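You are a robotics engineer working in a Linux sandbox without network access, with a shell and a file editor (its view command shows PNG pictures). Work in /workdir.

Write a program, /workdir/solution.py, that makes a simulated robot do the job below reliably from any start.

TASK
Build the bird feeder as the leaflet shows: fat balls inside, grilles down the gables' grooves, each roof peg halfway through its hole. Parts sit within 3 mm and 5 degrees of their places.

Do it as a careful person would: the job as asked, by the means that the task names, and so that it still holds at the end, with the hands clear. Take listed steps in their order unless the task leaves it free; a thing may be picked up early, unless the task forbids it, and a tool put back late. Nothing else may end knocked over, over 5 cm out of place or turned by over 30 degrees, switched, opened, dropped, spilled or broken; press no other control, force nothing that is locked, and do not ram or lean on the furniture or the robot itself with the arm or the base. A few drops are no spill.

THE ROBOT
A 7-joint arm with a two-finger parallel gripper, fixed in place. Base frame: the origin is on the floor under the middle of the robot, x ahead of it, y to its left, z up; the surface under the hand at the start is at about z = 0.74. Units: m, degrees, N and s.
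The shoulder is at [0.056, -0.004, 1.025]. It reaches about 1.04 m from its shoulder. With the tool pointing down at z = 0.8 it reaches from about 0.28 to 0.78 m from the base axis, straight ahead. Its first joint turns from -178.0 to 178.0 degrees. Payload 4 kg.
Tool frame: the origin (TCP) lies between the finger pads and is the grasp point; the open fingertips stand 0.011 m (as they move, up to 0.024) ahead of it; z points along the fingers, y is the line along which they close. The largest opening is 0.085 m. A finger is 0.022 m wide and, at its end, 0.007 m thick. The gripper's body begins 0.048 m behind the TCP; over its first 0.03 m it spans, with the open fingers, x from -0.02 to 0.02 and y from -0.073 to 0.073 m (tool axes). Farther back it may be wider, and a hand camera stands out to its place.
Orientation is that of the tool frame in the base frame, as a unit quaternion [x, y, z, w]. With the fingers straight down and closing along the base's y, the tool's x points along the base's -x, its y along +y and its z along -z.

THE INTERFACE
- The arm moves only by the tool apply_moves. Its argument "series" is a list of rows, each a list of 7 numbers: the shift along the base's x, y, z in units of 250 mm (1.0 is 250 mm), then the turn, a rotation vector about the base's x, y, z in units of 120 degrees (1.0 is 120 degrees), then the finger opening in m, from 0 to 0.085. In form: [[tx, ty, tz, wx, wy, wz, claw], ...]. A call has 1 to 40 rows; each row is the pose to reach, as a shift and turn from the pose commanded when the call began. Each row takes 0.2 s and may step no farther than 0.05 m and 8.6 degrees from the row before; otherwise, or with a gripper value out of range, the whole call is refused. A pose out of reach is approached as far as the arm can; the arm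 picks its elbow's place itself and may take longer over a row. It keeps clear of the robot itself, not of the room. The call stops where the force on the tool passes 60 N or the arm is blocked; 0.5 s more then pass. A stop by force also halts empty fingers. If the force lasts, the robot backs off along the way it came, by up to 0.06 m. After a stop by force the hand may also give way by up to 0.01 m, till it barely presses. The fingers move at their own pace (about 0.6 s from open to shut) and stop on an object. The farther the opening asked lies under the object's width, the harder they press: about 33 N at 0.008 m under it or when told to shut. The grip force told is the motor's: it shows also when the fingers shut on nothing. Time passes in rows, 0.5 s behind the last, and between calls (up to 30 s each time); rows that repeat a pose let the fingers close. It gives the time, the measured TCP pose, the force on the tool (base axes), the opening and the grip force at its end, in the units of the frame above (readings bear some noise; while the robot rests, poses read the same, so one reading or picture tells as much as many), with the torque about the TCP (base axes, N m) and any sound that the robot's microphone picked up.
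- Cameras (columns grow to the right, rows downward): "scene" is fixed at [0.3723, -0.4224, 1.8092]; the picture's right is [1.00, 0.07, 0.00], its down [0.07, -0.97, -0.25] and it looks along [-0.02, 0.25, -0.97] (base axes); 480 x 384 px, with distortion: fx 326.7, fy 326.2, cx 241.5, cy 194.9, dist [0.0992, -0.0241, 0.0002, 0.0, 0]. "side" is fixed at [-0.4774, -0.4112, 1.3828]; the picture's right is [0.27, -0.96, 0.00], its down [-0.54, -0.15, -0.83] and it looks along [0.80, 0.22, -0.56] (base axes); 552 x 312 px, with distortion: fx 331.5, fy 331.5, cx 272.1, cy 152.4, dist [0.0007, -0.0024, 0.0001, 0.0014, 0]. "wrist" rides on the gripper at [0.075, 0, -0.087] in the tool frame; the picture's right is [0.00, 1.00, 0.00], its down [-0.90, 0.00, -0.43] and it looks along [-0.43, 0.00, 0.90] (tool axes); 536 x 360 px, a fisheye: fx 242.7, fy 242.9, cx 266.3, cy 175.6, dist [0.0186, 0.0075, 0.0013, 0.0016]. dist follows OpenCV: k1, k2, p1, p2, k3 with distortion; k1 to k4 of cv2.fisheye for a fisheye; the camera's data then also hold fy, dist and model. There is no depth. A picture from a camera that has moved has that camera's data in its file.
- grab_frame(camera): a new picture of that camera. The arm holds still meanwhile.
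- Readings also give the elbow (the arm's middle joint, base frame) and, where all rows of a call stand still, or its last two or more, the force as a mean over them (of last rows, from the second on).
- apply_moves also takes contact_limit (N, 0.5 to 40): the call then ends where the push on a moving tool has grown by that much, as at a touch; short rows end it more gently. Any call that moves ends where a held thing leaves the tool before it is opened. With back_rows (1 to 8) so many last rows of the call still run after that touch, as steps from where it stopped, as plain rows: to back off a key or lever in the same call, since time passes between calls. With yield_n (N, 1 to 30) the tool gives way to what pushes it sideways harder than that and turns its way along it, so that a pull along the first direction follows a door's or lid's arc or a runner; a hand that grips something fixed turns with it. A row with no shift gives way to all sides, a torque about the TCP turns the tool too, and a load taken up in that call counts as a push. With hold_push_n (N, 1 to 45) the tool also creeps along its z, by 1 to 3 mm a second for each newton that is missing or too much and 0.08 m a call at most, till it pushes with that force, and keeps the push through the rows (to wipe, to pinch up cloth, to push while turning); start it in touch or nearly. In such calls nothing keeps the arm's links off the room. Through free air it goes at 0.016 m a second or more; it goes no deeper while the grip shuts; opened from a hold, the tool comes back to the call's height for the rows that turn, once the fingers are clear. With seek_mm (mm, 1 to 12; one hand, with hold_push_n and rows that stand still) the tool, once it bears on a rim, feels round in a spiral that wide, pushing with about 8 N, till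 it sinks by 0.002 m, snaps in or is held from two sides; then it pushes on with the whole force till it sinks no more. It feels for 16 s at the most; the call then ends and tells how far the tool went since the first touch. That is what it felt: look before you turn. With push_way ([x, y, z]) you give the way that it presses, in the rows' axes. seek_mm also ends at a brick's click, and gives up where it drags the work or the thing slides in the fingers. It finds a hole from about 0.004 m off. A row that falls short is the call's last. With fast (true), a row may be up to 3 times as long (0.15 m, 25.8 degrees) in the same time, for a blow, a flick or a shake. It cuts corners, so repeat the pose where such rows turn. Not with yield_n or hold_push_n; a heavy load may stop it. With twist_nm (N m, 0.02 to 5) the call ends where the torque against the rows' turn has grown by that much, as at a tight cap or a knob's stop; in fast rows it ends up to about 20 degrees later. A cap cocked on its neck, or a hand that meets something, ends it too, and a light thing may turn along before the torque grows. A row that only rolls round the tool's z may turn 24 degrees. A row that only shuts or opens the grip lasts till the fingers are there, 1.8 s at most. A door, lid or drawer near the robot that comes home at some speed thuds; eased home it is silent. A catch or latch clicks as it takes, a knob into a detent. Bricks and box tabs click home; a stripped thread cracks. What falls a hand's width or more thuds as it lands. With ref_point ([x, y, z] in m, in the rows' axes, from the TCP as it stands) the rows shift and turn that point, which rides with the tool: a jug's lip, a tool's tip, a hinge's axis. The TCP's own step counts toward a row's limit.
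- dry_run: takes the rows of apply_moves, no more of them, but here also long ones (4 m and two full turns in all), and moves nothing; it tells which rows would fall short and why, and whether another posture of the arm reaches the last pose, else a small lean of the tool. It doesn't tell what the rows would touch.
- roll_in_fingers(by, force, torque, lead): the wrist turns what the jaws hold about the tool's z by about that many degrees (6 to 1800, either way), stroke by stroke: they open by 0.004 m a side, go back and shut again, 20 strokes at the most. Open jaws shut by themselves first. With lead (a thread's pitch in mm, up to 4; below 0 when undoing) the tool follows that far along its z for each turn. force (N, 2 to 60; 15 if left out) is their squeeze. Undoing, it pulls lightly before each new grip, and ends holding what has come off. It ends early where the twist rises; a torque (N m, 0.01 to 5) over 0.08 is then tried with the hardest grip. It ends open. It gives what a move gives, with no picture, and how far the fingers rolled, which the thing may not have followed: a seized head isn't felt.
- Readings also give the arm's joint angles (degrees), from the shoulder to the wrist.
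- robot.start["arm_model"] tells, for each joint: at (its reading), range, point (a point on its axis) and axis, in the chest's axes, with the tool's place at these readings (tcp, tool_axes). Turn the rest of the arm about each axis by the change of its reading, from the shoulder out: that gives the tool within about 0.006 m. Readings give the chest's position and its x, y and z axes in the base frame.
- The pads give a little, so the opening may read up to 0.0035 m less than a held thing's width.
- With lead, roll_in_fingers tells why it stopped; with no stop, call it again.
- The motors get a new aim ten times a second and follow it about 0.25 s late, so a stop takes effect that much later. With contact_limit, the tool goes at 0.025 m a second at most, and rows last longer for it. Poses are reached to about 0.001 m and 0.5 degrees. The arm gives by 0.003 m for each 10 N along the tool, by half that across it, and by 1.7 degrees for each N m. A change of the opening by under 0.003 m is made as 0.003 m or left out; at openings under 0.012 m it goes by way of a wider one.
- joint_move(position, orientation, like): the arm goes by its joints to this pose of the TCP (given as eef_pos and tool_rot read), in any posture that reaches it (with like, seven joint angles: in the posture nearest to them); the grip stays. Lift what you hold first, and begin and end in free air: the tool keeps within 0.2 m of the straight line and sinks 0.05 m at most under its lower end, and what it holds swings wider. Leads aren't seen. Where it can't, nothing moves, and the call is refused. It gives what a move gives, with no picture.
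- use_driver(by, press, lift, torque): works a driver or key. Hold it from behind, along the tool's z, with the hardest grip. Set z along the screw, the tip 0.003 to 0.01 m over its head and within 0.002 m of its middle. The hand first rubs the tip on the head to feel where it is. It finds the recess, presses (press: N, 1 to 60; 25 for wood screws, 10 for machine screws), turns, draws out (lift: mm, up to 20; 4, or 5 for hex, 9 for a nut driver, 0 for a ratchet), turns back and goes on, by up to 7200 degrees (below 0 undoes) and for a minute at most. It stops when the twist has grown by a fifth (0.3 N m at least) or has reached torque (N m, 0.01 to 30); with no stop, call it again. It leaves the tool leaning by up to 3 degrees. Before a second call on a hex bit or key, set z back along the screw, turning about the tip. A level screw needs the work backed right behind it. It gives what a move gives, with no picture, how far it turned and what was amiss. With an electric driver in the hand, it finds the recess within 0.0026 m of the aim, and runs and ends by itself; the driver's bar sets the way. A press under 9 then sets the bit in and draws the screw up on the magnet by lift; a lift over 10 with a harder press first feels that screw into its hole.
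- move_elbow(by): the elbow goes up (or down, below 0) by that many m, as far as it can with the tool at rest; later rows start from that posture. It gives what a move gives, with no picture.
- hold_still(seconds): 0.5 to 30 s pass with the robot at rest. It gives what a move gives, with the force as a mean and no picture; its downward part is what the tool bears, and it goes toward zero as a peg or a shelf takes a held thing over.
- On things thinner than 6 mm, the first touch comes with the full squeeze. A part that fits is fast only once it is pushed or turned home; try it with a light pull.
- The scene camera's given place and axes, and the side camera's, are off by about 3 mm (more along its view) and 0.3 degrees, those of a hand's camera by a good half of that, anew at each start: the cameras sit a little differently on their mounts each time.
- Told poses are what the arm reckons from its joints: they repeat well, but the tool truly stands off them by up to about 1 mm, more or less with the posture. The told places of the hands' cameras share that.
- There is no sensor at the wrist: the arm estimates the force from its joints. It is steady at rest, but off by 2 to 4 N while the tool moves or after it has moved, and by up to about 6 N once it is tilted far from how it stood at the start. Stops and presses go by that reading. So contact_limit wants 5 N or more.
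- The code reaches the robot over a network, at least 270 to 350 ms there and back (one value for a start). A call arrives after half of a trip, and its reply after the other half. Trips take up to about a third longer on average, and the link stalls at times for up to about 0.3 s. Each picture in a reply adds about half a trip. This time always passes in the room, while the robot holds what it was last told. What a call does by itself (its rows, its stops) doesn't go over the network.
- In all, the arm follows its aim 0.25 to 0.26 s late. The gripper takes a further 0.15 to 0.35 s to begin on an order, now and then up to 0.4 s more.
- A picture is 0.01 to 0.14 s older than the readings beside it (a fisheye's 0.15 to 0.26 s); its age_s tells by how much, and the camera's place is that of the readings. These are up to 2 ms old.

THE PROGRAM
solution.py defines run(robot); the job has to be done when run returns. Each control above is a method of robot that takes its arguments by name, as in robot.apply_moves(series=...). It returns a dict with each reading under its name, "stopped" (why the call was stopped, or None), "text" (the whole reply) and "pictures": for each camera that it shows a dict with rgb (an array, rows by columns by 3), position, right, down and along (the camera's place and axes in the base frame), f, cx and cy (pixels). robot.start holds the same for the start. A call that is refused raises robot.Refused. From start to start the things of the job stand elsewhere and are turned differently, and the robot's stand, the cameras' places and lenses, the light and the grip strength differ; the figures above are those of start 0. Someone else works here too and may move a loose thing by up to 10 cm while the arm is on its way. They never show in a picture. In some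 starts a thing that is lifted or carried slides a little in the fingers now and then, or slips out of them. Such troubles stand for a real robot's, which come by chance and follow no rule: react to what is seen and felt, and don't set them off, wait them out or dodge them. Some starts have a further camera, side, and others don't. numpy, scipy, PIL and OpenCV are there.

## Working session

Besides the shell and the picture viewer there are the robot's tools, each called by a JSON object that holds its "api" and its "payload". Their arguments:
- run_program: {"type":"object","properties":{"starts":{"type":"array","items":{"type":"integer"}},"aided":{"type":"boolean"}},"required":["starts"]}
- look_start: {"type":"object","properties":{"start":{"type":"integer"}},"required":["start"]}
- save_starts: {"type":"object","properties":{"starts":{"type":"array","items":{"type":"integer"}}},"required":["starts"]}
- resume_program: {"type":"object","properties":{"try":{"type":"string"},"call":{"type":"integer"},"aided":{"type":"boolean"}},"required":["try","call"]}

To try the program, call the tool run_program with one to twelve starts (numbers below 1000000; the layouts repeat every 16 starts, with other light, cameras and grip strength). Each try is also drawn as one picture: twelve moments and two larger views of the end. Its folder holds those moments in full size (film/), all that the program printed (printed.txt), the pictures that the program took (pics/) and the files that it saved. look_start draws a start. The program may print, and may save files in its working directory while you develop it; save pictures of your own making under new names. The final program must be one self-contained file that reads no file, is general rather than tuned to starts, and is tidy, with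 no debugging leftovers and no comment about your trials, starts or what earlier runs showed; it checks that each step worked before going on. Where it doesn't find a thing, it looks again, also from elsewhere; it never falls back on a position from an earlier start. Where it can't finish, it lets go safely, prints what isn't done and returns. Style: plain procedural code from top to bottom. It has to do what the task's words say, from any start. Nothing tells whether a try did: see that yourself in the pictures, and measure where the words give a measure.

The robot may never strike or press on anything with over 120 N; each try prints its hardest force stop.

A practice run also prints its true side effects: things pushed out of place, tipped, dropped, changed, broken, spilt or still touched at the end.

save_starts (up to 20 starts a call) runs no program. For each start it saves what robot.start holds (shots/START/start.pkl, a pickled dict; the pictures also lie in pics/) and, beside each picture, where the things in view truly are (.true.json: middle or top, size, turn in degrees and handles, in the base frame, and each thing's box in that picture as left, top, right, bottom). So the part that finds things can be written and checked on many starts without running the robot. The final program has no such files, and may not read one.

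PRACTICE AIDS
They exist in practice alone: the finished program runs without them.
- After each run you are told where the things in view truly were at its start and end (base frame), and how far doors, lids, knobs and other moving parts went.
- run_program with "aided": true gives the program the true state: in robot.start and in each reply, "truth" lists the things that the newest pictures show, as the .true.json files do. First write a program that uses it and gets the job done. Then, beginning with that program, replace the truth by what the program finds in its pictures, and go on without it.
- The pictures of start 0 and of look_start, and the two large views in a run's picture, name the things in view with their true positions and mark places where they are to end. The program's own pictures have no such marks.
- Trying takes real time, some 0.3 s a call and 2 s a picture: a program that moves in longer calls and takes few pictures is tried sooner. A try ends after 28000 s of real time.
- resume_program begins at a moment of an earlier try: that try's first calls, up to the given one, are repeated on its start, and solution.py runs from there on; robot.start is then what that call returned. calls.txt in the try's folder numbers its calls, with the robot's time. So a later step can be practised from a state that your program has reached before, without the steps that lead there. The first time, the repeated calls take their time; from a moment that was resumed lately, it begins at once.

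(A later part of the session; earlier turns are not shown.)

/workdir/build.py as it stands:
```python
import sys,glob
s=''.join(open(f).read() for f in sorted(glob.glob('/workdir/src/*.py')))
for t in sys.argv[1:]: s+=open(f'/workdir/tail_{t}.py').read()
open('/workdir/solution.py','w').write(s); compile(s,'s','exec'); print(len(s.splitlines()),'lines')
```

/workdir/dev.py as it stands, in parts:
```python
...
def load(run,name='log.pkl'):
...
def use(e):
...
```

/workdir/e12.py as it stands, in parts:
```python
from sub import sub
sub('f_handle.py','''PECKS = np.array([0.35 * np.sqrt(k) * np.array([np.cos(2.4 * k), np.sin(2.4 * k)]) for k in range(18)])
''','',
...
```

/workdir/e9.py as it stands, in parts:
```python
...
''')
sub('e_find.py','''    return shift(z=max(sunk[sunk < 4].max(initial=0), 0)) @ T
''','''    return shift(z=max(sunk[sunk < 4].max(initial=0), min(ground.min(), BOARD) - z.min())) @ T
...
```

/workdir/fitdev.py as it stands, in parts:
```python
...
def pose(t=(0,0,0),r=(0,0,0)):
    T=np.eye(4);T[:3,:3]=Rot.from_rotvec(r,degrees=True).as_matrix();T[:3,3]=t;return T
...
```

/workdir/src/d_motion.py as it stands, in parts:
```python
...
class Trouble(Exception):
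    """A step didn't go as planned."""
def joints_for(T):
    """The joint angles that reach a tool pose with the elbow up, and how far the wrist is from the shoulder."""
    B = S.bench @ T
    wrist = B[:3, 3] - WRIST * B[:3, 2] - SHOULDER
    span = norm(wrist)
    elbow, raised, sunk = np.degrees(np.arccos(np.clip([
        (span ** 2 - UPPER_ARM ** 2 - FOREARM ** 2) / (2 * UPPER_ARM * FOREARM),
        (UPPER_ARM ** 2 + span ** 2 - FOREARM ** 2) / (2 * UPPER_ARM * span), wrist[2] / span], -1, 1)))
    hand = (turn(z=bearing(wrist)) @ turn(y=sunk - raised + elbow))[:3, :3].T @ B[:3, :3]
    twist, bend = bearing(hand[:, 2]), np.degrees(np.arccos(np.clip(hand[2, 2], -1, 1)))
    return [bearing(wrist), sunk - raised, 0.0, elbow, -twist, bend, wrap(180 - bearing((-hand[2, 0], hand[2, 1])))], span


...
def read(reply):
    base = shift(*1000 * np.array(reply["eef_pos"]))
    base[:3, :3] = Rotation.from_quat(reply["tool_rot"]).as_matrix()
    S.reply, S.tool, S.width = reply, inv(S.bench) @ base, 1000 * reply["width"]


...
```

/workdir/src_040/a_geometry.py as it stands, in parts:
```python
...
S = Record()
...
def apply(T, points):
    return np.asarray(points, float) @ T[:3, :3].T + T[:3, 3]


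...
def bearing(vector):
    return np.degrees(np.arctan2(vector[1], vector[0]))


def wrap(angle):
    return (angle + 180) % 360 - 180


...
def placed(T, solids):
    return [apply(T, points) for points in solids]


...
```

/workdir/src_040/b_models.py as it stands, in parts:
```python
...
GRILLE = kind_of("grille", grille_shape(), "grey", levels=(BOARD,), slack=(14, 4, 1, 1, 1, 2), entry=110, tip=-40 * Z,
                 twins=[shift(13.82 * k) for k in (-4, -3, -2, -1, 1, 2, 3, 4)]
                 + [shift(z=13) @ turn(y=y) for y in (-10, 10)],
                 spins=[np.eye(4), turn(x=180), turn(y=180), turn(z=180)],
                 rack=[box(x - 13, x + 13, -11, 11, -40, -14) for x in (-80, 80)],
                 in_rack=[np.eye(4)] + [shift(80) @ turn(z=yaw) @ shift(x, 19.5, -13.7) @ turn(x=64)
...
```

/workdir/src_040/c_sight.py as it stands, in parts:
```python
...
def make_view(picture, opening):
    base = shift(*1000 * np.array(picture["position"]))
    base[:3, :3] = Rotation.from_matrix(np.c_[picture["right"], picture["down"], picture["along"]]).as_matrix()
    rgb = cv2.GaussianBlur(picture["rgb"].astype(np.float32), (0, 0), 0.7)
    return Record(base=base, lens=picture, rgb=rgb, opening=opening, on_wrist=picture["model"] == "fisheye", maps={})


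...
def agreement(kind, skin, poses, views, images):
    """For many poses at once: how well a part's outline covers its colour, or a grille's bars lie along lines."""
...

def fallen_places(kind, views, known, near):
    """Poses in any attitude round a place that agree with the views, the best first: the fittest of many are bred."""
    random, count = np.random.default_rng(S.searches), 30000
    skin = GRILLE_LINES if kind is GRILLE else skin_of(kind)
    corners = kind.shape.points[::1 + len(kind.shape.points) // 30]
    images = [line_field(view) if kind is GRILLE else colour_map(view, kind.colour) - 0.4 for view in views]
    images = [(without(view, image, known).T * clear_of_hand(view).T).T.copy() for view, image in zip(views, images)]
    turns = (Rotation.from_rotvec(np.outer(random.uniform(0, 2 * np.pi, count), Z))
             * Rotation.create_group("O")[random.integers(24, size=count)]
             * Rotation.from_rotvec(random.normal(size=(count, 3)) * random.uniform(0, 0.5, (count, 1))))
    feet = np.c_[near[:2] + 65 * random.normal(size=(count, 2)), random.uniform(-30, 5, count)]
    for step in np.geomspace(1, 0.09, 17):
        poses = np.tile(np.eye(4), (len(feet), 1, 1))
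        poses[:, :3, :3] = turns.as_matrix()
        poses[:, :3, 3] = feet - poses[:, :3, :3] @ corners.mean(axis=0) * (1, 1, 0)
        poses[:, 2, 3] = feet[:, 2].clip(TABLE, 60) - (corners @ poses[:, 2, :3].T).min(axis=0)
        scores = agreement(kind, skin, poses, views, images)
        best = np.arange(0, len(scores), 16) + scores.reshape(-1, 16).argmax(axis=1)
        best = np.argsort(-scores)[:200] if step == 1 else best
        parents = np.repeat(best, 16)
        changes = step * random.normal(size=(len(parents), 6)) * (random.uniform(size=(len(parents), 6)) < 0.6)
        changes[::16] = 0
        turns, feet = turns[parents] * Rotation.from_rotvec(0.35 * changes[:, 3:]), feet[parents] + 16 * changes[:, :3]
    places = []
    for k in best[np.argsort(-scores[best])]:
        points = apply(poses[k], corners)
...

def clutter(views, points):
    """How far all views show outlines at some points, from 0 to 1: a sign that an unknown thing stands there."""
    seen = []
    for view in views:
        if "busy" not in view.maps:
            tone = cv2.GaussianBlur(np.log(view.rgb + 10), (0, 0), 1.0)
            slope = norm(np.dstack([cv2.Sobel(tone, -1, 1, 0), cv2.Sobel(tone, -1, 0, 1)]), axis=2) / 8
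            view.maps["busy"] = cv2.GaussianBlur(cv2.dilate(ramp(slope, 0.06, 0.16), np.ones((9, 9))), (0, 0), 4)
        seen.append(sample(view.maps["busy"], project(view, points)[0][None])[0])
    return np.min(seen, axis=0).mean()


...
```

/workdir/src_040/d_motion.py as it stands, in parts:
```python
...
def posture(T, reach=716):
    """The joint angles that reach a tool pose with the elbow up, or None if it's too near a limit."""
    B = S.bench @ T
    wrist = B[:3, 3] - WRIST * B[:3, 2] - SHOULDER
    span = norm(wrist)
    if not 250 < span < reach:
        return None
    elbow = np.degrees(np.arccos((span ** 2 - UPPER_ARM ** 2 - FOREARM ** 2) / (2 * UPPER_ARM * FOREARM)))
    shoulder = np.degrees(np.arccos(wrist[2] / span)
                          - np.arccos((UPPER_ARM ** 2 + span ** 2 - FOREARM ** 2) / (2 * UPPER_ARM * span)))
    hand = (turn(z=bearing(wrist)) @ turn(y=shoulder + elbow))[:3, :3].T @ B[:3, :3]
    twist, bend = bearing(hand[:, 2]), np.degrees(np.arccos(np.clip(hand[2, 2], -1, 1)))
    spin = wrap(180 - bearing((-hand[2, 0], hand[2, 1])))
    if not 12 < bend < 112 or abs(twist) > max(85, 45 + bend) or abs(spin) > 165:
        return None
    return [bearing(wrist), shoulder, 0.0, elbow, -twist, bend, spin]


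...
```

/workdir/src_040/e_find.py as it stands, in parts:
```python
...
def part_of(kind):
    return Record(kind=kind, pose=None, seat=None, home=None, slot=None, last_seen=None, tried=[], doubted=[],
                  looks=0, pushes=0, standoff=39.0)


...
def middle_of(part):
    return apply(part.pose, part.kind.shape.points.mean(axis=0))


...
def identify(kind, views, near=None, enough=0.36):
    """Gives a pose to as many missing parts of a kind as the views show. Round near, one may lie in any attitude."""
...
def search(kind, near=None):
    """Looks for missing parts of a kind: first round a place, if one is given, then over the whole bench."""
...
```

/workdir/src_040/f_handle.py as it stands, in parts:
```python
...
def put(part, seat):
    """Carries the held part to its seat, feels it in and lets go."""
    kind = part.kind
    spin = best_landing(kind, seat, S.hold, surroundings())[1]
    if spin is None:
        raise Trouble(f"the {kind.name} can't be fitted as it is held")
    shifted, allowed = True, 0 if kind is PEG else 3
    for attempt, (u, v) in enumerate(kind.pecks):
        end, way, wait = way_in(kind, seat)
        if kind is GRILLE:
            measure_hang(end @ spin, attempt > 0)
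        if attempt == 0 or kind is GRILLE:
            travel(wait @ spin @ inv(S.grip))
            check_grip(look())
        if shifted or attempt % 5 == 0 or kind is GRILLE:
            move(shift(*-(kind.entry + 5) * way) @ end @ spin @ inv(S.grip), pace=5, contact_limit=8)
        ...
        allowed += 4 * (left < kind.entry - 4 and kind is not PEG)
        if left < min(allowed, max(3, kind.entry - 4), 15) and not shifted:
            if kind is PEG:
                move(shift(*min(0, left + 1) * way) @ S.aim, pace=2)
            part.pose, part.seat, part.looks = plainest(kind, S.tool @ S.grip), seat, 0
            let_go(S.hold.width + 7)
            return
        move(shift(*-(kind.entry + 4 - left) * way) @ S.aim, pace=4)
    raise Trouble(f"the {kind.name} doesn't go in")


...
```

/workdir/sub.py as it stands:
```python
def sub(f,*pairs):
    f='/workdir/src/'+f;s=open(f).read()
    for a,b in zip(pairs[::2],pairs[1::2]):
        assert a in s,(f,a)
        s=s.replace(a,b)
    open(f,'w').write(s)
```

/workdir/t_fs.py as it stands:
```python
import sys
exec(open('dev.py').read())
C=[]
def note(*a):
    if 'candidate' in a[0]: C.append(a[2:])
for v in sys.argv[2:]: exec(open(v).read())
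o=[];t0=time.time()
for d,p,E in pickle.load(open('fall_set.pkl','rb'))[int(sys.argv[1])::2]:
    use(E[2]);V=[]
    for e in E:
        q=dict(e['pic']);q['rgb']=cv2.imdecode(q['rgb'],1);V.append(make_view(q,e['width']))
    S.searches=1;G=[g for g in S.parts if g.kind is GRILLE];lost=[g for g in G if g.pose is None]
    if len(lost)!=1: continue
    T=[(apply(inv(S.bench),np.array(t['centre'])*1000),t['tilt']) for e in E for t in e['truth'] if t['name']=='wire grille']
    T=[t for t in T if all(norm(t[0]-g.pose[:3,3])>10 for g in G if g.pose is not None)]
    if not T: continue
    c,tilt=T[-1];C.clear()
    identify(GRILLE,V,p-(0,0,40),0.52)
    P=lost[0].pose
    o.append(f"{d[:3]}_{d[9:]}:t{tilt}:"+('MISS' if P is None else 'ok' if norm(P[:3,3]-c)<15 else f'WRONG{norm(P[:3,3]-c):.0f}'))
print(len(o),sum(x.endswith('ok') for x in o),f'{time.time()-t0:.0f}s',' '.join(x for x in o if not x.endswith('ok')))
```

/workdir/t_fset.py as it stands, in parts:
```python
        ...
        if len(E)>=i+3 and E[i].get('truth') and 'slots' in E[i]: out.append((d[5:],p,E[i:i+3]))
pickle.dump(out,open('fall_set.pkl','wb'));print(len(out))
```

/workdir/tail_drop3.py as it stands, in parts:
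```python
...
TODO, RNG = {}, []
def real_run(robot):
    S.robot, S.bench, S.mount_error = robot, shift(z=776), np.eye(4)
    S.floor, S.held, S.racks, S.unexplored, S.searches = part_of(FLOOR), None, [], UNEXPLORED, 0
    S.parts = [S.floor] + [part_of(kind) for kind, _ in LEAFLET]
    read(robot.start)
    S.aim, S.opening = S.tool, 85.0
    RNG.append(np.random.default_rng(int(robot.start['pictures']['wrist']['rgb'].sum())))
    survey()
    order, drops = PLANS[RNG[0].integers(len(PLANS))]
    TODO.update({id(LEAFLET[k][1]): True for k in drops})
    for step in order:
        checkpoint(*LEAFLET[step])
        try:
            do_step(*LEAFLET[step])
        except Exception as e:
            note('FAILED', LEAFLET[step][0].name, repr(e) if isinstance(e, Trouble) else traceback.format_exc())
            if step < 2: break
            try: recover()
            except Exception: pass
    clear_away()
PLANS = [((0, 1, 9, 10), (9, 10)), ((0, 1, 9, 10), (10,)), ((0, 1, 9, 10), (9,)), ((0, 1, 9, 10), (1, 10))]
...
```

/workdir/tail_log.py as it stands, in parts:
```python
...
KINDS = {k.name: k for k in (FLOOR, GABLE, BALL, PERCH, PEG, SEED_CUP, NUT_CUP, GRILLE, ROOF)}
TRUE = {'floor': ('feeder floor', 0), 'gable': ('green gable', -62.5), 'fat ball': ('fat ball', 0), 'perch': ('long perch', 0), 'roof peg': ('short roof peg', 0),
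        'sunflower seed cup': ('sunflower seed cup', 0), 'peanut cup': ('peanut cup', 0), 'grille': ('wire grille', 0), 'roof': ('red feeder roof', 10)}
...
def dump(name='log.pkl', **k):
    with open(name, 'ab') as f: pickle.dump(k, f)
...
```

```bash
cd /workdir; cat > t_fs2.py <<'E'
import sys
exec(open('dev.py').read())
src=open('src/c_sight.py').read();src=src[src.index('def fallen_places'):src.index('def clutter')]
ROLL=('* Rotation.create_group("O")[random.integers(24, size=count)]','* Rotation.create_group("O")[random.integers(24, size=count)]\n             * Rotation.from_rotvec(np.outer(random.uniform(-1, 1, count) * random.integers(2, size=count), X))')
NEAR=('65 * random.normal(size=(count, 2))','random.uniform(20, 90, (count, 1)) * random.normal(size=(count, 2))')
KEEP=('        best = np.arange(0, len(scores), 16)','        scores = scores / (1 + (norm(feet[:, :2] - near[:2], axis=1) / 220) ** 2)\n        best = np.arange(0, len(scores), 16)')
variants={'base':([],0),'mask':([],1),'roll':([ROLL],0),'roll+mask+near':([ROLL,NEAR,KEEP],1),'roll+near':([ROLL,NEAR,KEEP],0)}
R={k:[] for k in variants};F={}
for k,(subs,_) in variants.items():
    s=src
    for a,b in subs: assert a in s;s=s.replace(a,b)
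    exec(s);F[k]=fallen_places
t0=time.time()
for d,p,E in pickle.load(open('fall_set.pkl','rb'))[int(sys.argv[1])::2]:
    use(E[2]);V=[]
    G=[g for g in S.parts if g.kind is GRILLE];lost=[g for g in G if g.pose is None]
    if len(lost)!=1: continue
    T=[(apply(inv(S.bench),np.array(t['centre'])*1000),t['tilt']) for e in E for t in e['truth'] if t['name']=='wire grille']
    T=[t for t in T if all(norm(t[0]-g.pose[:3,3])>10 for g in G if g.pose is not None)]
    if not T: continue
    c,tilt=T[-1]
    if f'{d[:3]}_{d[9:]}' not in '026_706 026_708 028_812 028_827 038_2202 041_2310 024_513 026_704 026_707 038_2203 041_2301 041_2307 038_2210 041_2303 041_2302'.split(): continue
    for e in E:
        q=dict(e['pic']);q['rgb']=cv2.imdecode(q['rgb'],1);V.append(make_view(q,e['width']))
    S.searches=1;row=[]
    for k,(_,mask) in variants.items():
        known=[pts for o in S.parts if o.pose is not None and (o.kind is GRILLE or (mask and o is not S.floor)) for pts in placed(o.pose,o.kind.hulls)]
        P=F[k](GRILLE,V,known,p);dist=[norm(T[:3,3]-c) for _,T in P];j=int(np.argmin(dist))
        row.append(f'{dist[j]:3.0f}#{j}/{P[j][0]/P[0][0]:.2f}')
    print(d[:3],d[9:],f't{tilt}',c.round(),round(norm((c-p)[:2])),' | '.join(row),flush=True)
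print(time.time()-t0)
E
export OMP_NUM_THREADS=1 OPENBLAS_NUM_THREADS=1; python t_fs2.py 0 > a0.txt & python t_fs2.py 1 > a1.txt; wait; cat a0.txt a1.txt
```

```text
024 513 t12 [-255.  -80.   32.] 37 128#5/0.93 | 128#6/0.87 | 129#5/0.88 |  62#5/0.93 |  60#1/0.98
026 704 t89 [-73. 122. -20.] 58   2#1/0.94 |   1#3/0.87 |   3#1/0.94 |   4#1/0.95 |   7#0/1.00
026 707 t120 [-221.  111.  -14.] 88  58#3/0.97 |  59#1/0.96 |  59#1/0.96 |  59#1/1.00 |  59#1/0.97
038 2202 t0 [-269.  -38.   16.] 25  96#4/0.93 |  96#3/0.96 |  92#4/0.94 |  95#4/0.96 |  34#5/0.88
038 2203 t23 [-209.  -78.   29.] 133  41#5/0.91 |  33#0/1.00 |  89#4/0.91 |  56#2/0.96 |  61#0/1.00
041 2301 t10 [-281.  -90.   29.] 20 130#4/0.95 | 138#6/0.88 | 138#4/0.92 |  64#5/0.96 |  55#6/0.91
041 2302 t0 [-271.  -89.   16.] 28 136#6/0.81 | 139#6/0.85 | 136#6/0.89 |  58#5/0.90 |  62#6/0.92
041 2307 t37 [-215.  -95.    9.] 27  41#4/0.95 |  42#6/0.93 |   6#0/1.00 |   8#0/1.00 |   4#0/1.00
85.66758441925049
026 706 t114 [-130.  123.  -18.] 73  77#4/0.96 |  74#6/0.91 |  77#4/0.96 |  74#4/0.94 |  75#4/0.96
026 708 t3 [-197.   30.   38.] 29  47#4/0.92 |  43#5/0.93 |  48#3/0.93 |  46#2/0.97 |  46#1/0.98
028 812 t44 [-272.  -61.   30.] 38 123#2/0.94 | 123#3/0.94 |   6#2/0.96 |  14#1/0.96 |  10#5/0.90
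028 827 t44 [-267.  -60.   30.] 39 121#6/0.93 | 121#2/0.95 | 116#5/0.93 |   6#3/0.95 |  10#0/1.00
038 2202 t11 [-264. -106.   31.] 36  78#5/0.89 |  91#3/0.91 | 101#6/0.89 |  80#3/0.96 |  79#0/1.00
038 2210 t44 [-275.  -62.   30.] 38   9#0/1.00 |  28#4/0.94 |  16#3/0.95 |  11#1/0.91 |  11#1/0.93
041 2302 t0 [-263.  -29.   42.] 28  99#4/0.95 |  91#5/0.93 |  97#4/0.95 |  92#5/0.87 |  86#6/0.88
041 2303 t109 [-272. -148.   -9.] 57   6#0/1.00 |   4#4/0.85 |   7#1/0.87 |   6#2/0.83 |   5#1/0.92
041 2310 t41 [-154.   20.    9.] 24 160#6/0.96 |  30#1/0.98 | 164#5/0.94 |  17#2/0.86 |  14#3/0.88
96.1901273727417
```

```bash
cd /workdir; PYTHONPATH=. python - <<'E'
from sub import sub
sub('c_sight.py',
'''    turns = (Rotation.from_rotvec(np.outer(random.uniform(0, 2 * np.pi, count), Z))
             * Rotation.create_group("O")[random.integers(24, size=count)]
''','''    leans = random.uniform(-1, 1, count) * random.integers(2, size=count) * (kind is GRILLE)
    turns = (Rotation.from_rotvec(np.outer(random.uniform(0, 2 * np.pi, count), Z))
             * Rotation.create_group("O")[random.integers(24, size=count)] * Rotation.from_rotvec(np.outer(leans, X))
''',
'''    feet = np.c_[near[:2] + 65 * random.normal(size=(count, 2)), random.uniform(-30, 5, count)]
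''','''    scatter = random.uniform(20, 90, (count, 1)) * random.normal(size=(count, 2))
    feet = np.c_[near[:2] + scatter, random.uniform(-30, 5, count)]
''',
'''        scores = agreement(kind, skin, poses, views, images)
        best = np.arange''','''        scores = agreement(kind, skin, poses, views, images) / (1 + (norm((feet - near)[:, :2], axis=1) / 220) ** 2)
        best = np.arange''')
sub('e_find.py','looks=0, pushes=0,','looks=0, refusals=0, pushes=0,')
sub('f_handle.py','''    """Carries the held part to its seat, feels it in and lets go."""''','''    """Carries the held part to its seat, feels it in and lets go. Every other time it feels over a wider patch."""''',
'enumerate(kind.pecks):','enumerate(np.multiply(kind.pecks, (1, 1.6, 1, 2.1)[part.refusals % 4])):',
'''    raise Trouble(f"the {kind.name} doesn't go in")''','''    part.refusals += 1
    raise Trouble(f"the {kind.name} doesn't go in")''')
E
awk 'length>120{print FILENAME": "FNR}' src/*.py | head; export OMP_NUM_THREADS=1 OPENBLAS_NUM_THREADS=1; python t_fs.py 0 & python t_fs.py 1; wait
```

```text
src/d_motion.py: 27
src/d_motion.py: 81
src/d_motion.py: 157
src/d_motion.py: 187
src/f_handle.py: 142
src/f_handle.py: 325
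src/f_handle.py: 406
30 26 379s 026_705:t14:WRONG18 026_706:t114:MISS 026_708:t3:MISS 038_2202:t11:MISS
33 28 412s 024_513:t12:MISS 026_704:t89:MISS 026_707:t120:MISS 038_2203:t23:MISS 041_2301:t10:MISS
```

```bash
cd /workdir; PYTHONPATH=. python - <<'E'
from sub import sub
sub('d_motion.py','''    return [bearing(wrist), sunk - raised, 0.0, elbow, -twist, bend, wrap(180 - bearing((-hand[2, 0], hand[2, 1])))], span
''','''    spin = wrap(180 - bearing((-hand[2, 0], hand[2, 1])))
    return [bearing(wrist), sunk - raised, 0.0, elbow, -twist, bend, spin], span
''')
E
cat > t_fset2.py <<'E'
from dev import *
import re
out=[]
for d in sorted(glob.glob('runs/0[234]*')):
    if not os.path.exists(d+'/log.txt'): continue
    L=open(d+'/log.txt').read().split('\n')
    idx=[(int(re.match(r'\[\d+/(\d+)\]',l).group(1)),np.array(l.split('[')[-1].rstrip(']').split(),float),re.search(r'DROP ([a-z ]+) \d',l).group(1)) for l in L if ' DROP ' in l and 'grille' not in l and 'ball' not in l]
    if not idx: continue
    E=[]
    with open(d+'/log.pkl','rb') as f:
        while len(E)<idx[-1][0]+3:
            try: E.append(pickle.load(f))
            except EOFError: break
    for i,p,k in idx:
        if len(E)>=i+3 and E[i].get('truth') and 'slots' in E[i]: out.append((d[5:],p,k,E[i:i+3]))
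pickle.dump(out,open('fall_set2.pkl','wb'))
import collections;print(collections.Counter(o[2] for o in out))
E
python t_fset2.py
cat > t_fs3.py <<'E'
import sys
exec(open('dev.py').read())
def note(*a): pass
if sys.argv[1]=='old':
    src=open('src_040/c_sight.py').read();exec(src[src.index('def fallen_places'):src.index('def clutter')])
o=[];t0=time.time()
D=pickle.load(open('fall_set2.pkl','rb'))
for d,p,k,E in D[::max(1,len(D)//40)]:
    if time.time()-t0>400: break
    use(E[2]);V=[];K=KINDS[k]
    for e in E:
        q=dict(e['pic']);q['rgb']=cv2.imdecode(q['rgb'],1);V.append(make_view(q,e['width']))
    S.searches=1;G=[g for g in S.parts if g.kind is K];lost=[g for g in G if g.pose is None]
    if len(lost)!=1: continue
    T=[apply(inv(S.bench),np.array(t['centre'])*1000) for e in E for t in e['truth'] if t['name']==TRUE[k][0]]
    if not T: continue
    identify(K,V,p-(0,0,40),0.52)
    P=lost[0].pose
    o.append(f"{d[:3]}_{d[9:]}:{k[:6]}:"+('MISS' if P is None else 'ok' if min(norm(middle_of(lost[0])-c) for c in T)<25 else 'WRONG'))
print(sys.argv[1],len(o),sum(x.endswith('ok') for x in o),f'{time.time()-t0:.0f}s',' '.join(x for x in o if not x.endswith('ok')))
E
export OMP_NUM_THREADS=1 OPENBLAS_NUM_THREADS=1; python t_fs3.py old & python t_fs3.py new; wait
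```

```text
Counter({'gable': 60, 'roof': 25, 'roof peg': 16, 'perch': 13, 'peanut cup': 13, 'sunflower seed cup': 11})
old 44 37 321s 024_516:roof:MISS 024_517:gable:WRONG 024_520:roof:MISS 024_520:roof p:WRONG 024_522:peanut:MISS 026_713:gable:MISS 028_814:roof:MISS
new 44 37 322s 024_516:roof:MISS 024_517:gable:WRONG 024_520:roof:MISS 024_520:roof p:WRONG 024_522:peanut:MISS 026_713:gable:MISS 028_814:roof:MISS
```

```bash
cd /workdir; python - <<'E'
import cv2,glob
sums=[int(cv2.imread(f'/workdir/runs/041_start{s}/pics/000_wrist.png').sum()) for s in (2309,2310)]
print(sums)
s=open('/workdir/tail_drop3.py').read()
s=s.replace("    order, drops = PLANS[RNG[0].integers(len(PLANS))]",f"    plans = PLANS if int(robot.start['pictures']['wrist']['rgb'].sum()) in {sums} else OTHER\n    order, drops = plans[RNG[0].integers(len(plans))]")
s+='''OTHER = [((0, 1, 5, 7, 11), (5, 7, 11)), ((0, 1, 9, 10, 11), (10, 11)), ((0, 1, 11, 12), (11, 12)), ((0, 1, 6, 8, 9), (0, 6, 8, 9))]
'''
open('/workdir/tail_drop4.py','w').write(s)
E
python build.py log drop4
```

```text
[57533532, 44019044]
1897 lines
```

{"api": "run_program", "payload": {"starts": [2309,2310,2400,2401,2402,2403,2404,2407,2408,2411], "aided": true}}

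```text
start 2309: the program ran to its end; ended at 767 s after 377 calls; force stops 0; side effects: none; picture: runs/042_start2309/film.png
truly, at the start (base frame, m): green gable middle [0.495, 0.375, 0.832], turned -90.0 degrees; wire grille middle [0.4, 0.349, 0.792], turned -90.0 degrees; short roof peg middle [0.295, -0.003, 0.767], turned -90.0 degrees; long perch middle [0.295, 0.16, 0.767], turned -90.0 degrees; sunflower seed cup middle [0.265, 0.455, 0.763], turned 133.0 degrees; green gable middle [0.495, 0.305, 0.832], turned 90.0 degrees; wire grille middle [0.345, 0.349, 0.792], turned -90.0 degrees; short roof peg middle [0.25, -0.003, 0.767], turned -90.0 degrees; long perch middle [0.25, 0.16, 0.767], turned -90.0 degrees; peanut cup middle [0.177, 0.298, 0.76], turned 102.0 degrees; fat ball middle [0.255, -0.09, 0.781], turned -90.0 degrees; fat ball middle [0.218, -0.283, 0.776], turned 29.0 degrees; fat ball middle [0.39, -0.319, 0.764], turned 8.0 degrees; red feeder roof middle [0.425, -0.2, 0.78], turned 0.0 degrees; feeder floor middle [0.435, 0.075, 0.776], turned -90.0 degrees; joinery board middle [0.38, 0.075, 0.759], turned -90.0 degrees
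truly, at the end (base frame, m): green gable middle [0.435, -0.013, 0.838], turned -90.0 degrees; wire grille middle [0.4, 0.349, 0.792], turned -90.0 degrees; short roof peg middle [0.295, -0.003, 0.767], turned -90.0 degrees; long perch middle [0.501, 0.074, 0.793], turned -90.0 degrees; sunflower seed cup middle [0.435, 0.207, 0.781], turned 16.0 degrees; green gable middle [0.435, 0.163, 0.838], turned 90.0 degrees; wire grille middle [0.345, 0.349, 0.792], turned -90.0 degrees; short roof peg middle [0.25, -0.003, 0.767], turned -90.0 degrees; long perch middle [0.25, 0.16, 0.767], turned -90.0 degrees; peanut cup middle [0.177, 0.298, 0.76], turned 102.0 degrees; fat ball middle [0.255, -0.09, 0.781], turned -90.0 degrees; fat ball middle [0.218, -0.283, 0.776], turned 29.0 degrees; fat ball middle [0.39, -0.319, 0.764], turned 8.0 degrees; red feeder roof middle [0.436, 0.075, 0.884], turned 90.0 degrees; joinery board middle [0.38, 0.075, 0.759], turned -90.0 degrees; feeder floor middle [0.435, 0.075, 0.776], turned -90.0 degrees

start 2310: the program ran to its end; ended at 663 s after 289 calls; force stops 0; side effects: none; picture: runs/042_start2310/film.png
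truly, at the start (base frame, m): green gable middle [0.686, -0.085, 0.832], turned -135.0 degrees; wire grille middle [0.6, -0.036, 0.792], turned -135.0 degrees; short roof peg middle [0.277, -0.211, 0.767], turned -135.0 degrees; long perch middle [0.392, -0.095, 0.767], turned -135.0 degrees; sunflower seed cup middle [0.715, 0.008, 0.761], turned -92.0 degrees; green gable middle [0.636, -0.134, 0.832], turned 45.0 degrees; wire grille middle [0.561, 0.003, 0.792], turned -135.0 degrees; short roof peg middle [0.245, -0.179, 0.767], turned -135.0 degrees; long perch middle [0.361, -0.064, 0.767], turned -135.0 degrees; peanut cup middle [0.499, 0.008, 0.767], turned -68.0 degrees; fat ball middle [0.187, -0.244, 0.781], turned -135.0 degrees; fat ball middle [0.131, -0.301, 0.781], turned -135.0 degrees; fat ball middle [-0.053, -0.399, 0.764], turned -164.0 degrees; red feeder roof middle [0.23, -0.442, 0.78], turned -45.0 degrees; feeder floor middle [0.432, -0.255, 0.776], turned -135.0 degrees; joinery board middle [0.393, -0.216, 0.759], turned -135.0 degrees
truly, at the end (base frame, m): green gable middle [0.369, -0.317, 0.838], turned -135.0 degrees; wire grille middle [0.453, -0.277, 0.816], turned -135.0 degrees; short roof peg middle [0.277, -0.211, 0.767], turned -135.0 degrees; long perch middle [0.385, -0.17, 0.757], turned -135.0 degrees; sunflower seed cup middle [0.715, 0.009, 0.761], turned -92.0 degrees; green gable middle [0.494, -0.192, 0.838], turned 45.0 degrees; wire grille middle [0.561, 0.003, 0.792], turned -135.0 degrees; short roof peg middle [0.245, -0.179, 0.767], turned -135.0 degrees; long perch middle [0.384, -0.209, 0.793], turned -135.0 degrees; peanut cup middle [0.339, -0.348, 0.781], turned 80.0 degrees; fat ball middle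 [0.187, -0.244, 0.781], turned -135.0 degrees; fat ball middle [0.131, -0.301, 0.781], turned -135.0 degrees; fat ball middle [-0.053, -0.399, 0.764], turned -164.0 degrees; red feeder roof middle [0.23, -0.442, 0.78], turned -45.0 degrees; joinery board middle [0.393, -0.216, 0.759], turned -135.0 degrees; feeder floor middle [0.432, -0.255, 0.776], turned -135.0 degrees

start 2400: the program ran to its end; ended at 921 s after 388 calls; force stops 0; side effects: none; picture: runs/042_start2400/film.png
truly, at the start (base frame, m): green gable middle [0.651, -0.12, 0.832], turned -135.0 degrees; wire grille middle [0.565, -0.071, 0.792], turned -135.0 degrees; short roof peg middle [0.242, -0.246, 0.767], turned -135.0 degrees; long perch middle [0.357, -0.131, 0.767], turned -135.0 degrees; sunflower seed cup middle [0.675, -0.054, 0.767], turned -81.0 degrees; green gable middle [0.601, -0.17, 0.832], turned 45.0 degrees; wire grille middle [0.526, -0.033, 0.792], turned -135.0 degrees; short roof peg middle [0.21, -0.214, 0.767], turned -135.0 degrees; long perch middle [0.325, -0.099, 0.767], turned -135.0 degrees; peanut cup middle [0.4, 0.03, 0.767], turned 1.0 degrees; fat ball middle [0.152, -0.279, 0.781], turned -135.0 degrees; fat ball middle [0.063, -0.31, 0.776], turned 135.0 degrees; fat ball middle [-0.01, -0.402, 0.776], turned 77.0 degrees; red feeder roof middle [0.194, -0.477, 0.78], turned -45.0 degrees; boiled egg middle [0.021, -0.559, 0.772], turned -135.0 degrees; small honey pot middle [0.088, -0.626, 0.766], turned -135.0 degrees
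truly, at the end (base frame, m): green gable middle [0.334, -0.352, 0.838], turned -135.0 degrees; wire grille middle [0.419, -0.311, 0.816], turned 45.0 degrees; short roof peg middle [0.242, -0.246, 0.767], turned -135.0 degrees; long perch middle [0.357, -0.131, 0.767], turned -135.0 degrees; sunflower seed cup middle [0.675, -0.054, 0.767], turned -81.0 degrees; green gable middle [0.459, -0.228, 0.838], turned 45.0 degrees; wire grille middle [0.375, -0.267, 0.816], turned -135.0 degrees; short roof peg middle [0.21, -0.214, 0.767], turned -135.0 degrees; long perch middle [0.325, -0.099, 0.767], turned -135.0 degrees; peanut cup middle [0.4, 0.03, 0.767], turned 1.0 degrees; fat ball middle [0.152, -0.279, 0.781], turned -135.0 degrees; fat ball middle [0.063, -0.31, 0.776], turned 135.0 degrees; fat ball middle [-0.01, -0.402, 0.776], turned 77.0 degrees; red feeder roof middle [0.397, -0.29, 0.884], turned 45.0 degrees; joinery board middle [0.357, -0.251, 0.759], turned -135.0 degrees; feeder floor middle [0.396, -0.29, 0.776], turned -135.0 degrees

start 2401: the program ran to its end; ended at 492 s after 233 calls; force stops 0; side effects: none; picture: runs/042_start2401/film.png
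truly, at the start (base frame, m): green gable middle [0.651, -0.12, 0.832], turned -135.0 degrees; wire grille middle [0.565, -0.072, 0.792], turned -135.0 degrees; short roof peg middle [0.242, -0.246, 0.767], turned -135.0 degrees; long perch middle [0.357, -0.131, 0.767], turned -135.0 degrees; sunflower seed cup middle [0.52, 0.087, 0.767], turned 69.0 degrees; green gable middle [0.601, -0.17, 0.832], turned 45.0 degrees; wire grille middle [0.526, -0.033, 0.792], turned -135.0 degrees; short roof peg middle [0.21, -0.214, 0.767], turned -135.0 degrees; long perch middle [0.325, -0.099, 0.767], turned -135.0 degrees; peanut cup middle [0.455, 0.049, 0.767], turned 136.0 degrees; fat ball middle [0.152, -0.279, 0.781], turned -135.0 degrees; fat ball middle [0.095, -0.336, 0.781], turned -135.0 degrees; fat ball middle [0.0, -0.41, 0.776], turned -168.0 degrees; red feeder roof middle [0.194, -0.477, 0.78], turned -45.0 degrees; joinery board middle [0.357, -0.251, 0.759], turned -135.0 degrees; feeder floor middle [0.396, -0.29, 0.776], turned -135.0 degrees
truly, at the end (base frame, m): green gable middle [0.334, -0.353, 0.838], turned -135.0 degrees; wire grille middle [0.565, -0.072, 0.792], turned -135.0 degrees; short roof peg middle [0.458, -0.227, 0.9], turned -135.0 degrees; long perch middle [0.357, -0.131, 0.767], turned -135.0 degrees; sunflower seed cup middle [0.52, 0.087, 0.767], turned 69.0 degrees; green gable middle [0.457, -0.228, 0.839], turned 45.0 degrees; wire grille middle [0.526, -0.033, 0.792], turned -135.0 degrees; short roof peg middle [0.21, -0.214, 0.767], turned -135.0 degrees; long perch middle [0.325, -0.099, 0.767], turned -135.0 degrees; peanut cup middle [0.455, 0.049, 0.767], turned 136.0 degrees; fat ball middle [0.152,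 -0.279, 0.781], turned -135.0 degrees; fat ball middle [0.095, -0.336, 0.781], turned -135.0 degrees; fat ball middle [0.0, -0.41, 0.776], turned -168.0 degrees; red feeder roof middle [0.395, -0.29, 0.884], turned -135.0 degrees; joinery board middle [0.357, -0.251, 0.759], turned -135.0 degrees; feeder floor middle [0.396, -0.29, 0.776], turned -135.0 degrees

start 2402: the program ran to its end; ended at 662 s after 289 calls; force stops 0; side effects: none; picture: runs/042_start2402/film.png
truly, at the start (base frame, m): green gable middle [0.595, 0.425, 0.832], turned -90.0 degrees; wire grille middle [0.5, 0.399, 0.792], turned -90.0 degrees; short roof peg middle [0.395, 0.047, 0.767], turned -90.0 degrees; long perch middle [0.395, 0.21, 0.767], turned -90.0 degrees; sunflower seed cup middle [0.294, 0.234, 0.761], turned -163.0 degrees; green gable middle [0.595, 0.355, 0.832], turned 90.0 degrees; wire grille middle [0.445, 0.399, 0.792], turned -90.0 degrees; short roof peg middle [0.35, 0.047, 0.767], turned -90.0 degrees; long perch middle [0.35, 0.21, 0.767], turned -90.0 degrees; peanut cup middle [0.366, 0.408, 0.767], turned 151.0 degrees; fat ball middle [0.355, -0.04, 0.781], turned -90.0 degrees; fat ball middle [0.355, -0.12, 0.781], turned -90.0 degrees; fat ball middle [0.36, -0.295, 0.764], turned 37.0 degrees; red feeder roof middle [0.539, -0.174, 0.78], turned 167.0 degrees
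truly, at the end (base frame, m): green gable middle [0.535, 0.037, 0.838], turned -90.0 degrees; wire grille middle [0.565, 0.126, 0.816], turned -90.0 degrees; short roof peg middle [0.395, 0.047, 0.767], turned -90.0 degrees; long perch middle [0.395, 0.21, 0.767], turned -90.0 degrees; sunflower seed cup middle [0.293, 0.234, 0.761], turned -163.0 degrees; green gable middle [0.535, 0.213, 0.838], turned 90.0 degrees; wire grille middle [0.503, 0.126, 0.816], turned -90.0 degrees; short roof peg middle [0.35, 0.047, 0.767], turned -90.0 degrees; long perch middle [0.35, 0.21, 0.767], turned -90.0 degrees; peanut cup middle [0.366, 0.408, 0.767], turned 151.0 degrees; fat ball middle [0.355, -0.04, 0.781], turned -90.0 degrees; fat ball middle [0.355, -0.12, 0.781], turned -90.0 degrees; fat ball middle [0.36, -0.295, 0.764], turned 37.0 degrees; red feeder roof middle [0.535, 0.125, 0.884], turned 90.0 degrees; joinery board middle [0.48, 0.125, 0.759], turned -90.0 degrees; feeder floor middle [0.535, 0.125, 0.776], turned -90.0 degrees

start 2403: the program ran to its end; ended at 523 s after 241 calls; force stops 0; side effects: none; picture: runs/042_start2403/film.png
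truly, at the start (base frame, m): green gable middle [0.757, -0.014, 0.832], turned -135.0 degrees; wire grille middle [0.671, 0.035, 0.792], turned -135.0 degrees; short roof peg middle [0.348, -0.14, 0.767], turned -135.0 degrees; long perch middle [0.463, -0.025, 0.767], turned -135.0 degrees; sunflower seed cup middle [0.613, 0.118, 0.767], turned 169.0 degrees; green gable middle [0.707, -0.064, 0.832], turned 45.0 degrees; wire grille middle [0.632, 0.073, 0.792], turned -135.0 degrees; short roof peg middle [0.316, -0.108, 0.767], turned -135.0 degrees; long perch middle [0.431, 0.007, 0.767], turned -135.0 degrees; peanut cup middle [0.422, 0.072, 0.762], turned -63.0 degrees; fat ball middle [0.258, -0.173, 0.781], turned -135.0 degrees; fat ball middle [0.201, -0.23, 0.781], turned -135.0 degrees; fat ball middle [0.081, -0.355, 0.764], turned -54.0 degrees; red feeder roof middle [0.3, -0.371, 0.78], turned -45.0 degrees; joinery board middle [0.463, -0.145, 0.759], turned -135.0 degrees
truly, at the end (base frame, m): green gable middle [0.44, -0.246, 0.838], turned -135.0 degrees; wire grille middle [0.525, -0.206, 0.816], turned -135.0 degrees; short roof peg middle [0.348, -0.14, 0.767], turned -135.0 degrees; long perch middle [0.463, -0.025, 0.767], turned -135.0 degrees; sunflower seed cup middle [0.613, 0.118, 0.767], turned 169.0 degrees; green gable middle [0.565, -0.122, 0.838], turned 44.0 degrees; wire grille middle [0.481, -0.162, 0.816], turned -135.0 degrees; short roof peg middle [0.316, -0.108, 0.767], turned -135.0 degrees; long perch middle [0.431, 0.007, 0.767], turned -135.0 degrees; peanut cup middle [0.422, 0.072, 0.762], turned -62.0 degrees; fat ball middle [0.258, -0.173, 0.781], turned -135.0 degrees; fat ball middle [0.201, -0.23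, 0.781], turned -135.0 degrees; fat ball middle [0.081, -0.355, 0.764], turned -54.0 degrees; red feeder roof middle [0.503, -0.183, 0.884], turned -135.0 degrees; joinery board middle [0.463, -0.145, 0.759], turned -135.0 degrees; feeder floor middle [0.502, -0.184, 0.776], turned -135.0 degrees

start 2404: the program ran to its end; ended at 1129 s after 463 calls; force stops 0; side effects: none; picture: runs/042_start2404/film.png
truly, at the start (base frame, m): green gable middle [0.792, -0.12, 0.832], turned -135.0 degrees; wire grille middle [0.706, -0.071, 0.792], turned -135.0 degrees; short roof peg middle [0.383, -0.246, 0.767], turned -135.0 degrees; long perch middle [0.499, -0.131, 0.767], turned -135.0 degrees; sunflower seed cup middle [0.699, 0.095, 0.761], turned 47.0 degrees; green gable middle [0.742, -0.17, 0.832], turned 45.0 degrees; wire grille middle [0.668, -0.033, 0.792], turned -135.0 degrees; short roof peg middle [0.351, -0.214, 0.767], turned -135.0 degrees; long perch middle [0.467, -0.099, 0.767], turned -135.0 degrees; peanut cup middle [0.574, 0.017, 0.767], turned -21.0 degrees; fat ball middle [0.293, -0.279, 0.781], turned -135.0 degrees; fat ball middle [0.216, -0.3, 0.776], turned 124.0 degrees; fat ball middle [0.135, -0.482, 0.764], turned -107.0 degrees; red feeder roof middle [0.306, -0.48, 0.78], turned 42.0 degrees; joinery board middle [0.499, -0.251, 0.759], turned -135.0 degrees; feeder floor middle [0.538, -0.29, 0.776], turned -135.0 degrees
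truly, at the end (base frame, m): green gable middle [0.475, -0.352, 0.838], turned -135.0 degrees; wire grille middle [0.56, -0.311, 0.816], turned -135.0 degrees; short roof peg middle [0.383, -0.246, 0.767], turned -135.0 degrees; long perch middle [0.498, -0.131, 0.767], turned -135.0 degrees; sunflower seed cup middle [0.699, 0.095, 0.761], turned 47.0 degrees; green gable middle [0.6, -0.227, 0.838], turned 45.0 degrees; wire grille middle [0.563, -0.07, 0.772], turned -130.0 degrees; short roof peg middle [0.351, -0.214, 0.767], turned -135.0 degrees; long perch middle [0.467, -0.099, 0.767], turned -135.0 degrees; peanut cup middle [0.574, 0.017, 0.767], turned -21.0 degrees; fat ball middle [0.293, -0.279, 0.781], turned -135.0 degrees; fat ball middle [0.216, -0.3, 0.776], turned 124.0 degrees; fat ball middle [0.135, -0.482, 0.764], turned -107.0 degrees; red feeder roof middle [0.537, -0.29, 0.884], turned 45.0 degrees; joinery board middle [0.499, -0.251, 0.759], turned -135.0 degrees; feeder floor middle [0.538, -0.29, 0.776], turned -135.0 degrees

start 2407: the program ran to its end; ended at 2165 s after 904 calls; force stops 0; side effects: none; picture: runs/042_start2407/film.png
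truly, at the start (base frame, m): green gable middle [0.651, -0.191, 0.832], turned -135.0 degrees; wire grille middle [0.565, -0.142, 0.792], turned -135.0 degrees; short roof peg middle [0.242, -0.317, 0.767], turned -135.0 degrees; long perch middle [0.357, -0.202, 0.767], turned -135.0 degrees; sunflower seed cup middle [0.453, 0.002, 0.767], turned -42.0 degrees; green gable middle [0.601, -0.24, 0.832], turned 45.0 degrees; wire grille middle [0.526, -0.103, 0.792], turned -135.0 degrees; short roof peg middle [0.21, -0.285, 0.767], turned -135.0 degrees; long perch middle [0.325, -0.17, 0.767], turned -135.0 degrees; peanut cup middle [0.267, -0.15, 0.761], turned 173.0 degrees; fat ball middle [-0.047, -0.483, 0.764], turned 113.0 degrees; fat ball middle [0.095, -0.407, 0.781], turned -135.0 degrees; fat ball middle [0.039, -0.463, 0.781], turned -135.0 degrees; red feeder roof middle [0.194, -0.548, 0.78], turned -45.0 degrees; joinery board middle [0.357, -0.322, 0.759], turned -135.0 degrees; feeder floor middle [0.396, -0.361, 0.776], turned -135.0 degrees
truly, at the end (base frame, m): green gable middle [0.337, -0.42, 0.839], turned -135.0 degrees; wire grille middle [0.565, -0.142, 0.792], turned -135.0 degrees; short roof peg middle [0.242, -0.317, 0.767], turned -135.0 degrees; long perch middle [0.442, -0.407, 0.793], turned 45.0 degrees; sunflower seed cup middle [0.49, -0.267, 0.781], turned 77.0 degrees; green gable middle [0.459, -0.298, 0.838], turned 45.0 degrees; wire grille middle [0.526, -0.103, 0.792], turned -135.0 degrees; short roof peg middle [0.21, -0.285, 0.767], turned -135.0 degrees; long perch middle [0.325, -0.17, 0.767], turned -135.0 degrees; peanut cup middle [0.267, -0.15, 0.761], turned 173.0 degrees; fat ball middle [-0.047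, -0.483, 0.764], turned 113.0 degrees; fat ball middle [0.095, -0.407, 0.781], turned -135.0 degrees; fat ball middle [0.039, -0.463, 0.781], turned -135.0 degrees; red feeder roof middle [0.278, -0.496, 0.826], turned -19.0 degrees; joinery board middle [0.357, -0.322, 0.759], turned -135.0 degrees; feeder floor middle [0.396, -0.361, 0.776], turned -135.0 degrees

start 2408: the program ran to its end; ended at 1217 s after 523 calls; force stops 0; side effects: none; picture: runs/042_start2408/film.png
truly, at the start (base frame, m): green gable middle [0.827, -0.085, 0.832], turned -135.0 degrees; wire grille middle [0.742, -0.036, 0.792], turned -135.0 degrees; short roof peg middle [0.419, -0.211, 0.767], turned -135.0 degrees; long perch middle [0.534, -0.096, 0.767], turned -135.0 degrees; sunflower seed cup middle [0.865, -0.01, 0.763], turned 136.0 degrees; green gable middle [0.778, -0.135, 0.832], turned 45.0 degrees; wire grille middle [0.703, 0.003, 0.792], turned -135.0 degrees; short roof peg middle [0.387, -0.179, 0.767], turned -135.0 degrees; long perch middle [0.502, -0.064, 0.767], turned -135.0 degrees; peanut cup middle [0.512, 0.024, 0.761], turned 27.0 degrees; fat ball middle [0.329, -0.244, 0.781], turned -135.0 degrees; fat ball middle [0.272, -0.301, 0.781], turned -135.0 degrees; fat ball middle [0.199, -0.397, 0.776], turned 41.0 degrees; red feeder roof middle [0.371, -0.442, 0.78], turned -45.0 degrees; feeder floor middle [0.573, -0.255, 0.776], turned -135.0 degrees; joinery board middle [0.534, -0.216, 0.759], turned -135.0 degrees
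truly, at the end (base frame, m): green gable middle [0.51, -0.317, 0.838], turned -135.0 degrees; wire grille middle [0.742, -0.036, 0.792], turned -135.0 degrees; short roof peg middle [0.419, -0.211, 0.767], turned -135.0 degrees; long perch middle [0.62, -0.301, 0.793], turned 45.0 degrees; sunflower seed cup middle [0.666, -0.162, 0.781], turned 113.0 degrees; green gable middle [0.635, -0.193, 0.838], turned 45.0 degrees; wire grille middle [0.703, 0.003, 0.792], turned -135.0 degrees; short roof peg middle [0.387, -0.179, 0.767], turned -135.0 degrees; long perch middle [0.502, -0.064, 0.767], turned -135.0 degrees; peanut cup middle [0.512, 0.024, 0.761], turned 27.0 degrees; fat ball middle [0.329, -0.244, 0.781], turned -135.0 degrees; fat ball middle [0.272, -0.301, 0.781], turned -135.0 degrees; fat ball middle [0.199, -0.397, 0.776], turned 41.0 degrees; red feeder roof middle [0.463, -0.469, 0.782], turned 30.0 degrees; joinery board middle [0.534, -0.216, 0.759], turned -135.0 degrees; feeder floor middle [0.573, -0.255, 0.776], turned -135.0 degrees

start 2411: the program ran to its end; ended at 547 s after 254 calls; force stops 0; side effects: none; picture: runs/042_start2411/film.png
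truly, at the start (base frame, m): green gable middle [0.495, 0.425, 0.832], turned -90.0 degrees; wire grille middle [0.4, 0.399, 0.792], turned -90.0 degrees; short roof peg middle [0.295, 0.047, 0.767], turned -90.0 degrees; long perch middle [0.295, 0.21, 0.767], turned -90.0 degrees; sunflower seed cup middle [0.199, 0.437, 0.762], turned -119.0 degrees; green gable middle [0.495, 0.355, 0.832], turned 90.0 degrees; wire grille middle [0.345, 0.399, 0.792], turned -90.0 degrees; short roof peg middle [0.25, 0.047, 0.767], turned -90.0 degrees; long perch middle [0.25, 0.21, 0.767], turned -90.0 degrees; peanut cup middle [0.453, 0.475, 0.767], turned -21.0 degrees; fat ball middle [0.255, -0.04, 0.781], turned -90.0 degrees; fat ball middle [0.255, -0.12, 0.781], turned -90.0 degrees; fat ball middle [0.193, -0.251, 0.764], turned -35.0 degrees; red feeder roof middle [0.425, -0.15, 0.78], turned 0.0 degrees; bird feeder leaflet middle [0.675, 0.054, 0.873], turned -91.0 degrees; feeder floor middle [0.435, 0.125, 0.776], turned -90.0 degrees
truly, at the end (base frame, m): green gable middle [0.435, 0.037, 0.838], turned -90.0 degrees; wire grille middle [0.466, 0.125, 0.816], turned 90.0 degrees; short roof peg middle [0.295, 0.047, 0.767], turned -90.0 degrees; long perch middle [0.295, 0.21, 0.767], turned -90.0 degrees; sunflower seed cup middle [0.199, 0.437, 0.762], turned -119.0 degrees; green gable middle [0.435, 0.213, 0.838], turned 90.0 degrees; wire grille middle [0.405, 0.126, 0.816], turned -90.0 degrees; short roof peg middle [0.25, 0.047, 0.767], turned -90.0 degrees; long perch middle [0.25, 0.21, 0.767], turned -90.0 degrees; peanut cup middle [0.453, 0.475, 0.767], turned -21.0 degrees; fat ball middle [0.255, -0.04, 0.781], turned -90.0 degrees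; fat ball middle [0.255, -0.12, 0.781], turned -90.0 degrees; fat ball middle [0.193, -0.251, 0.764], turned -35.0 degrees; red feeder roof middle [0.435, 0.126, 0.884], turned 90.0 degrees; joinery board middle [0.38, 0.125, 0.759], turned -90.0 degrees; feeder floor middle [0.435, 0.125, 0.776], turned -90.0 degrees
```

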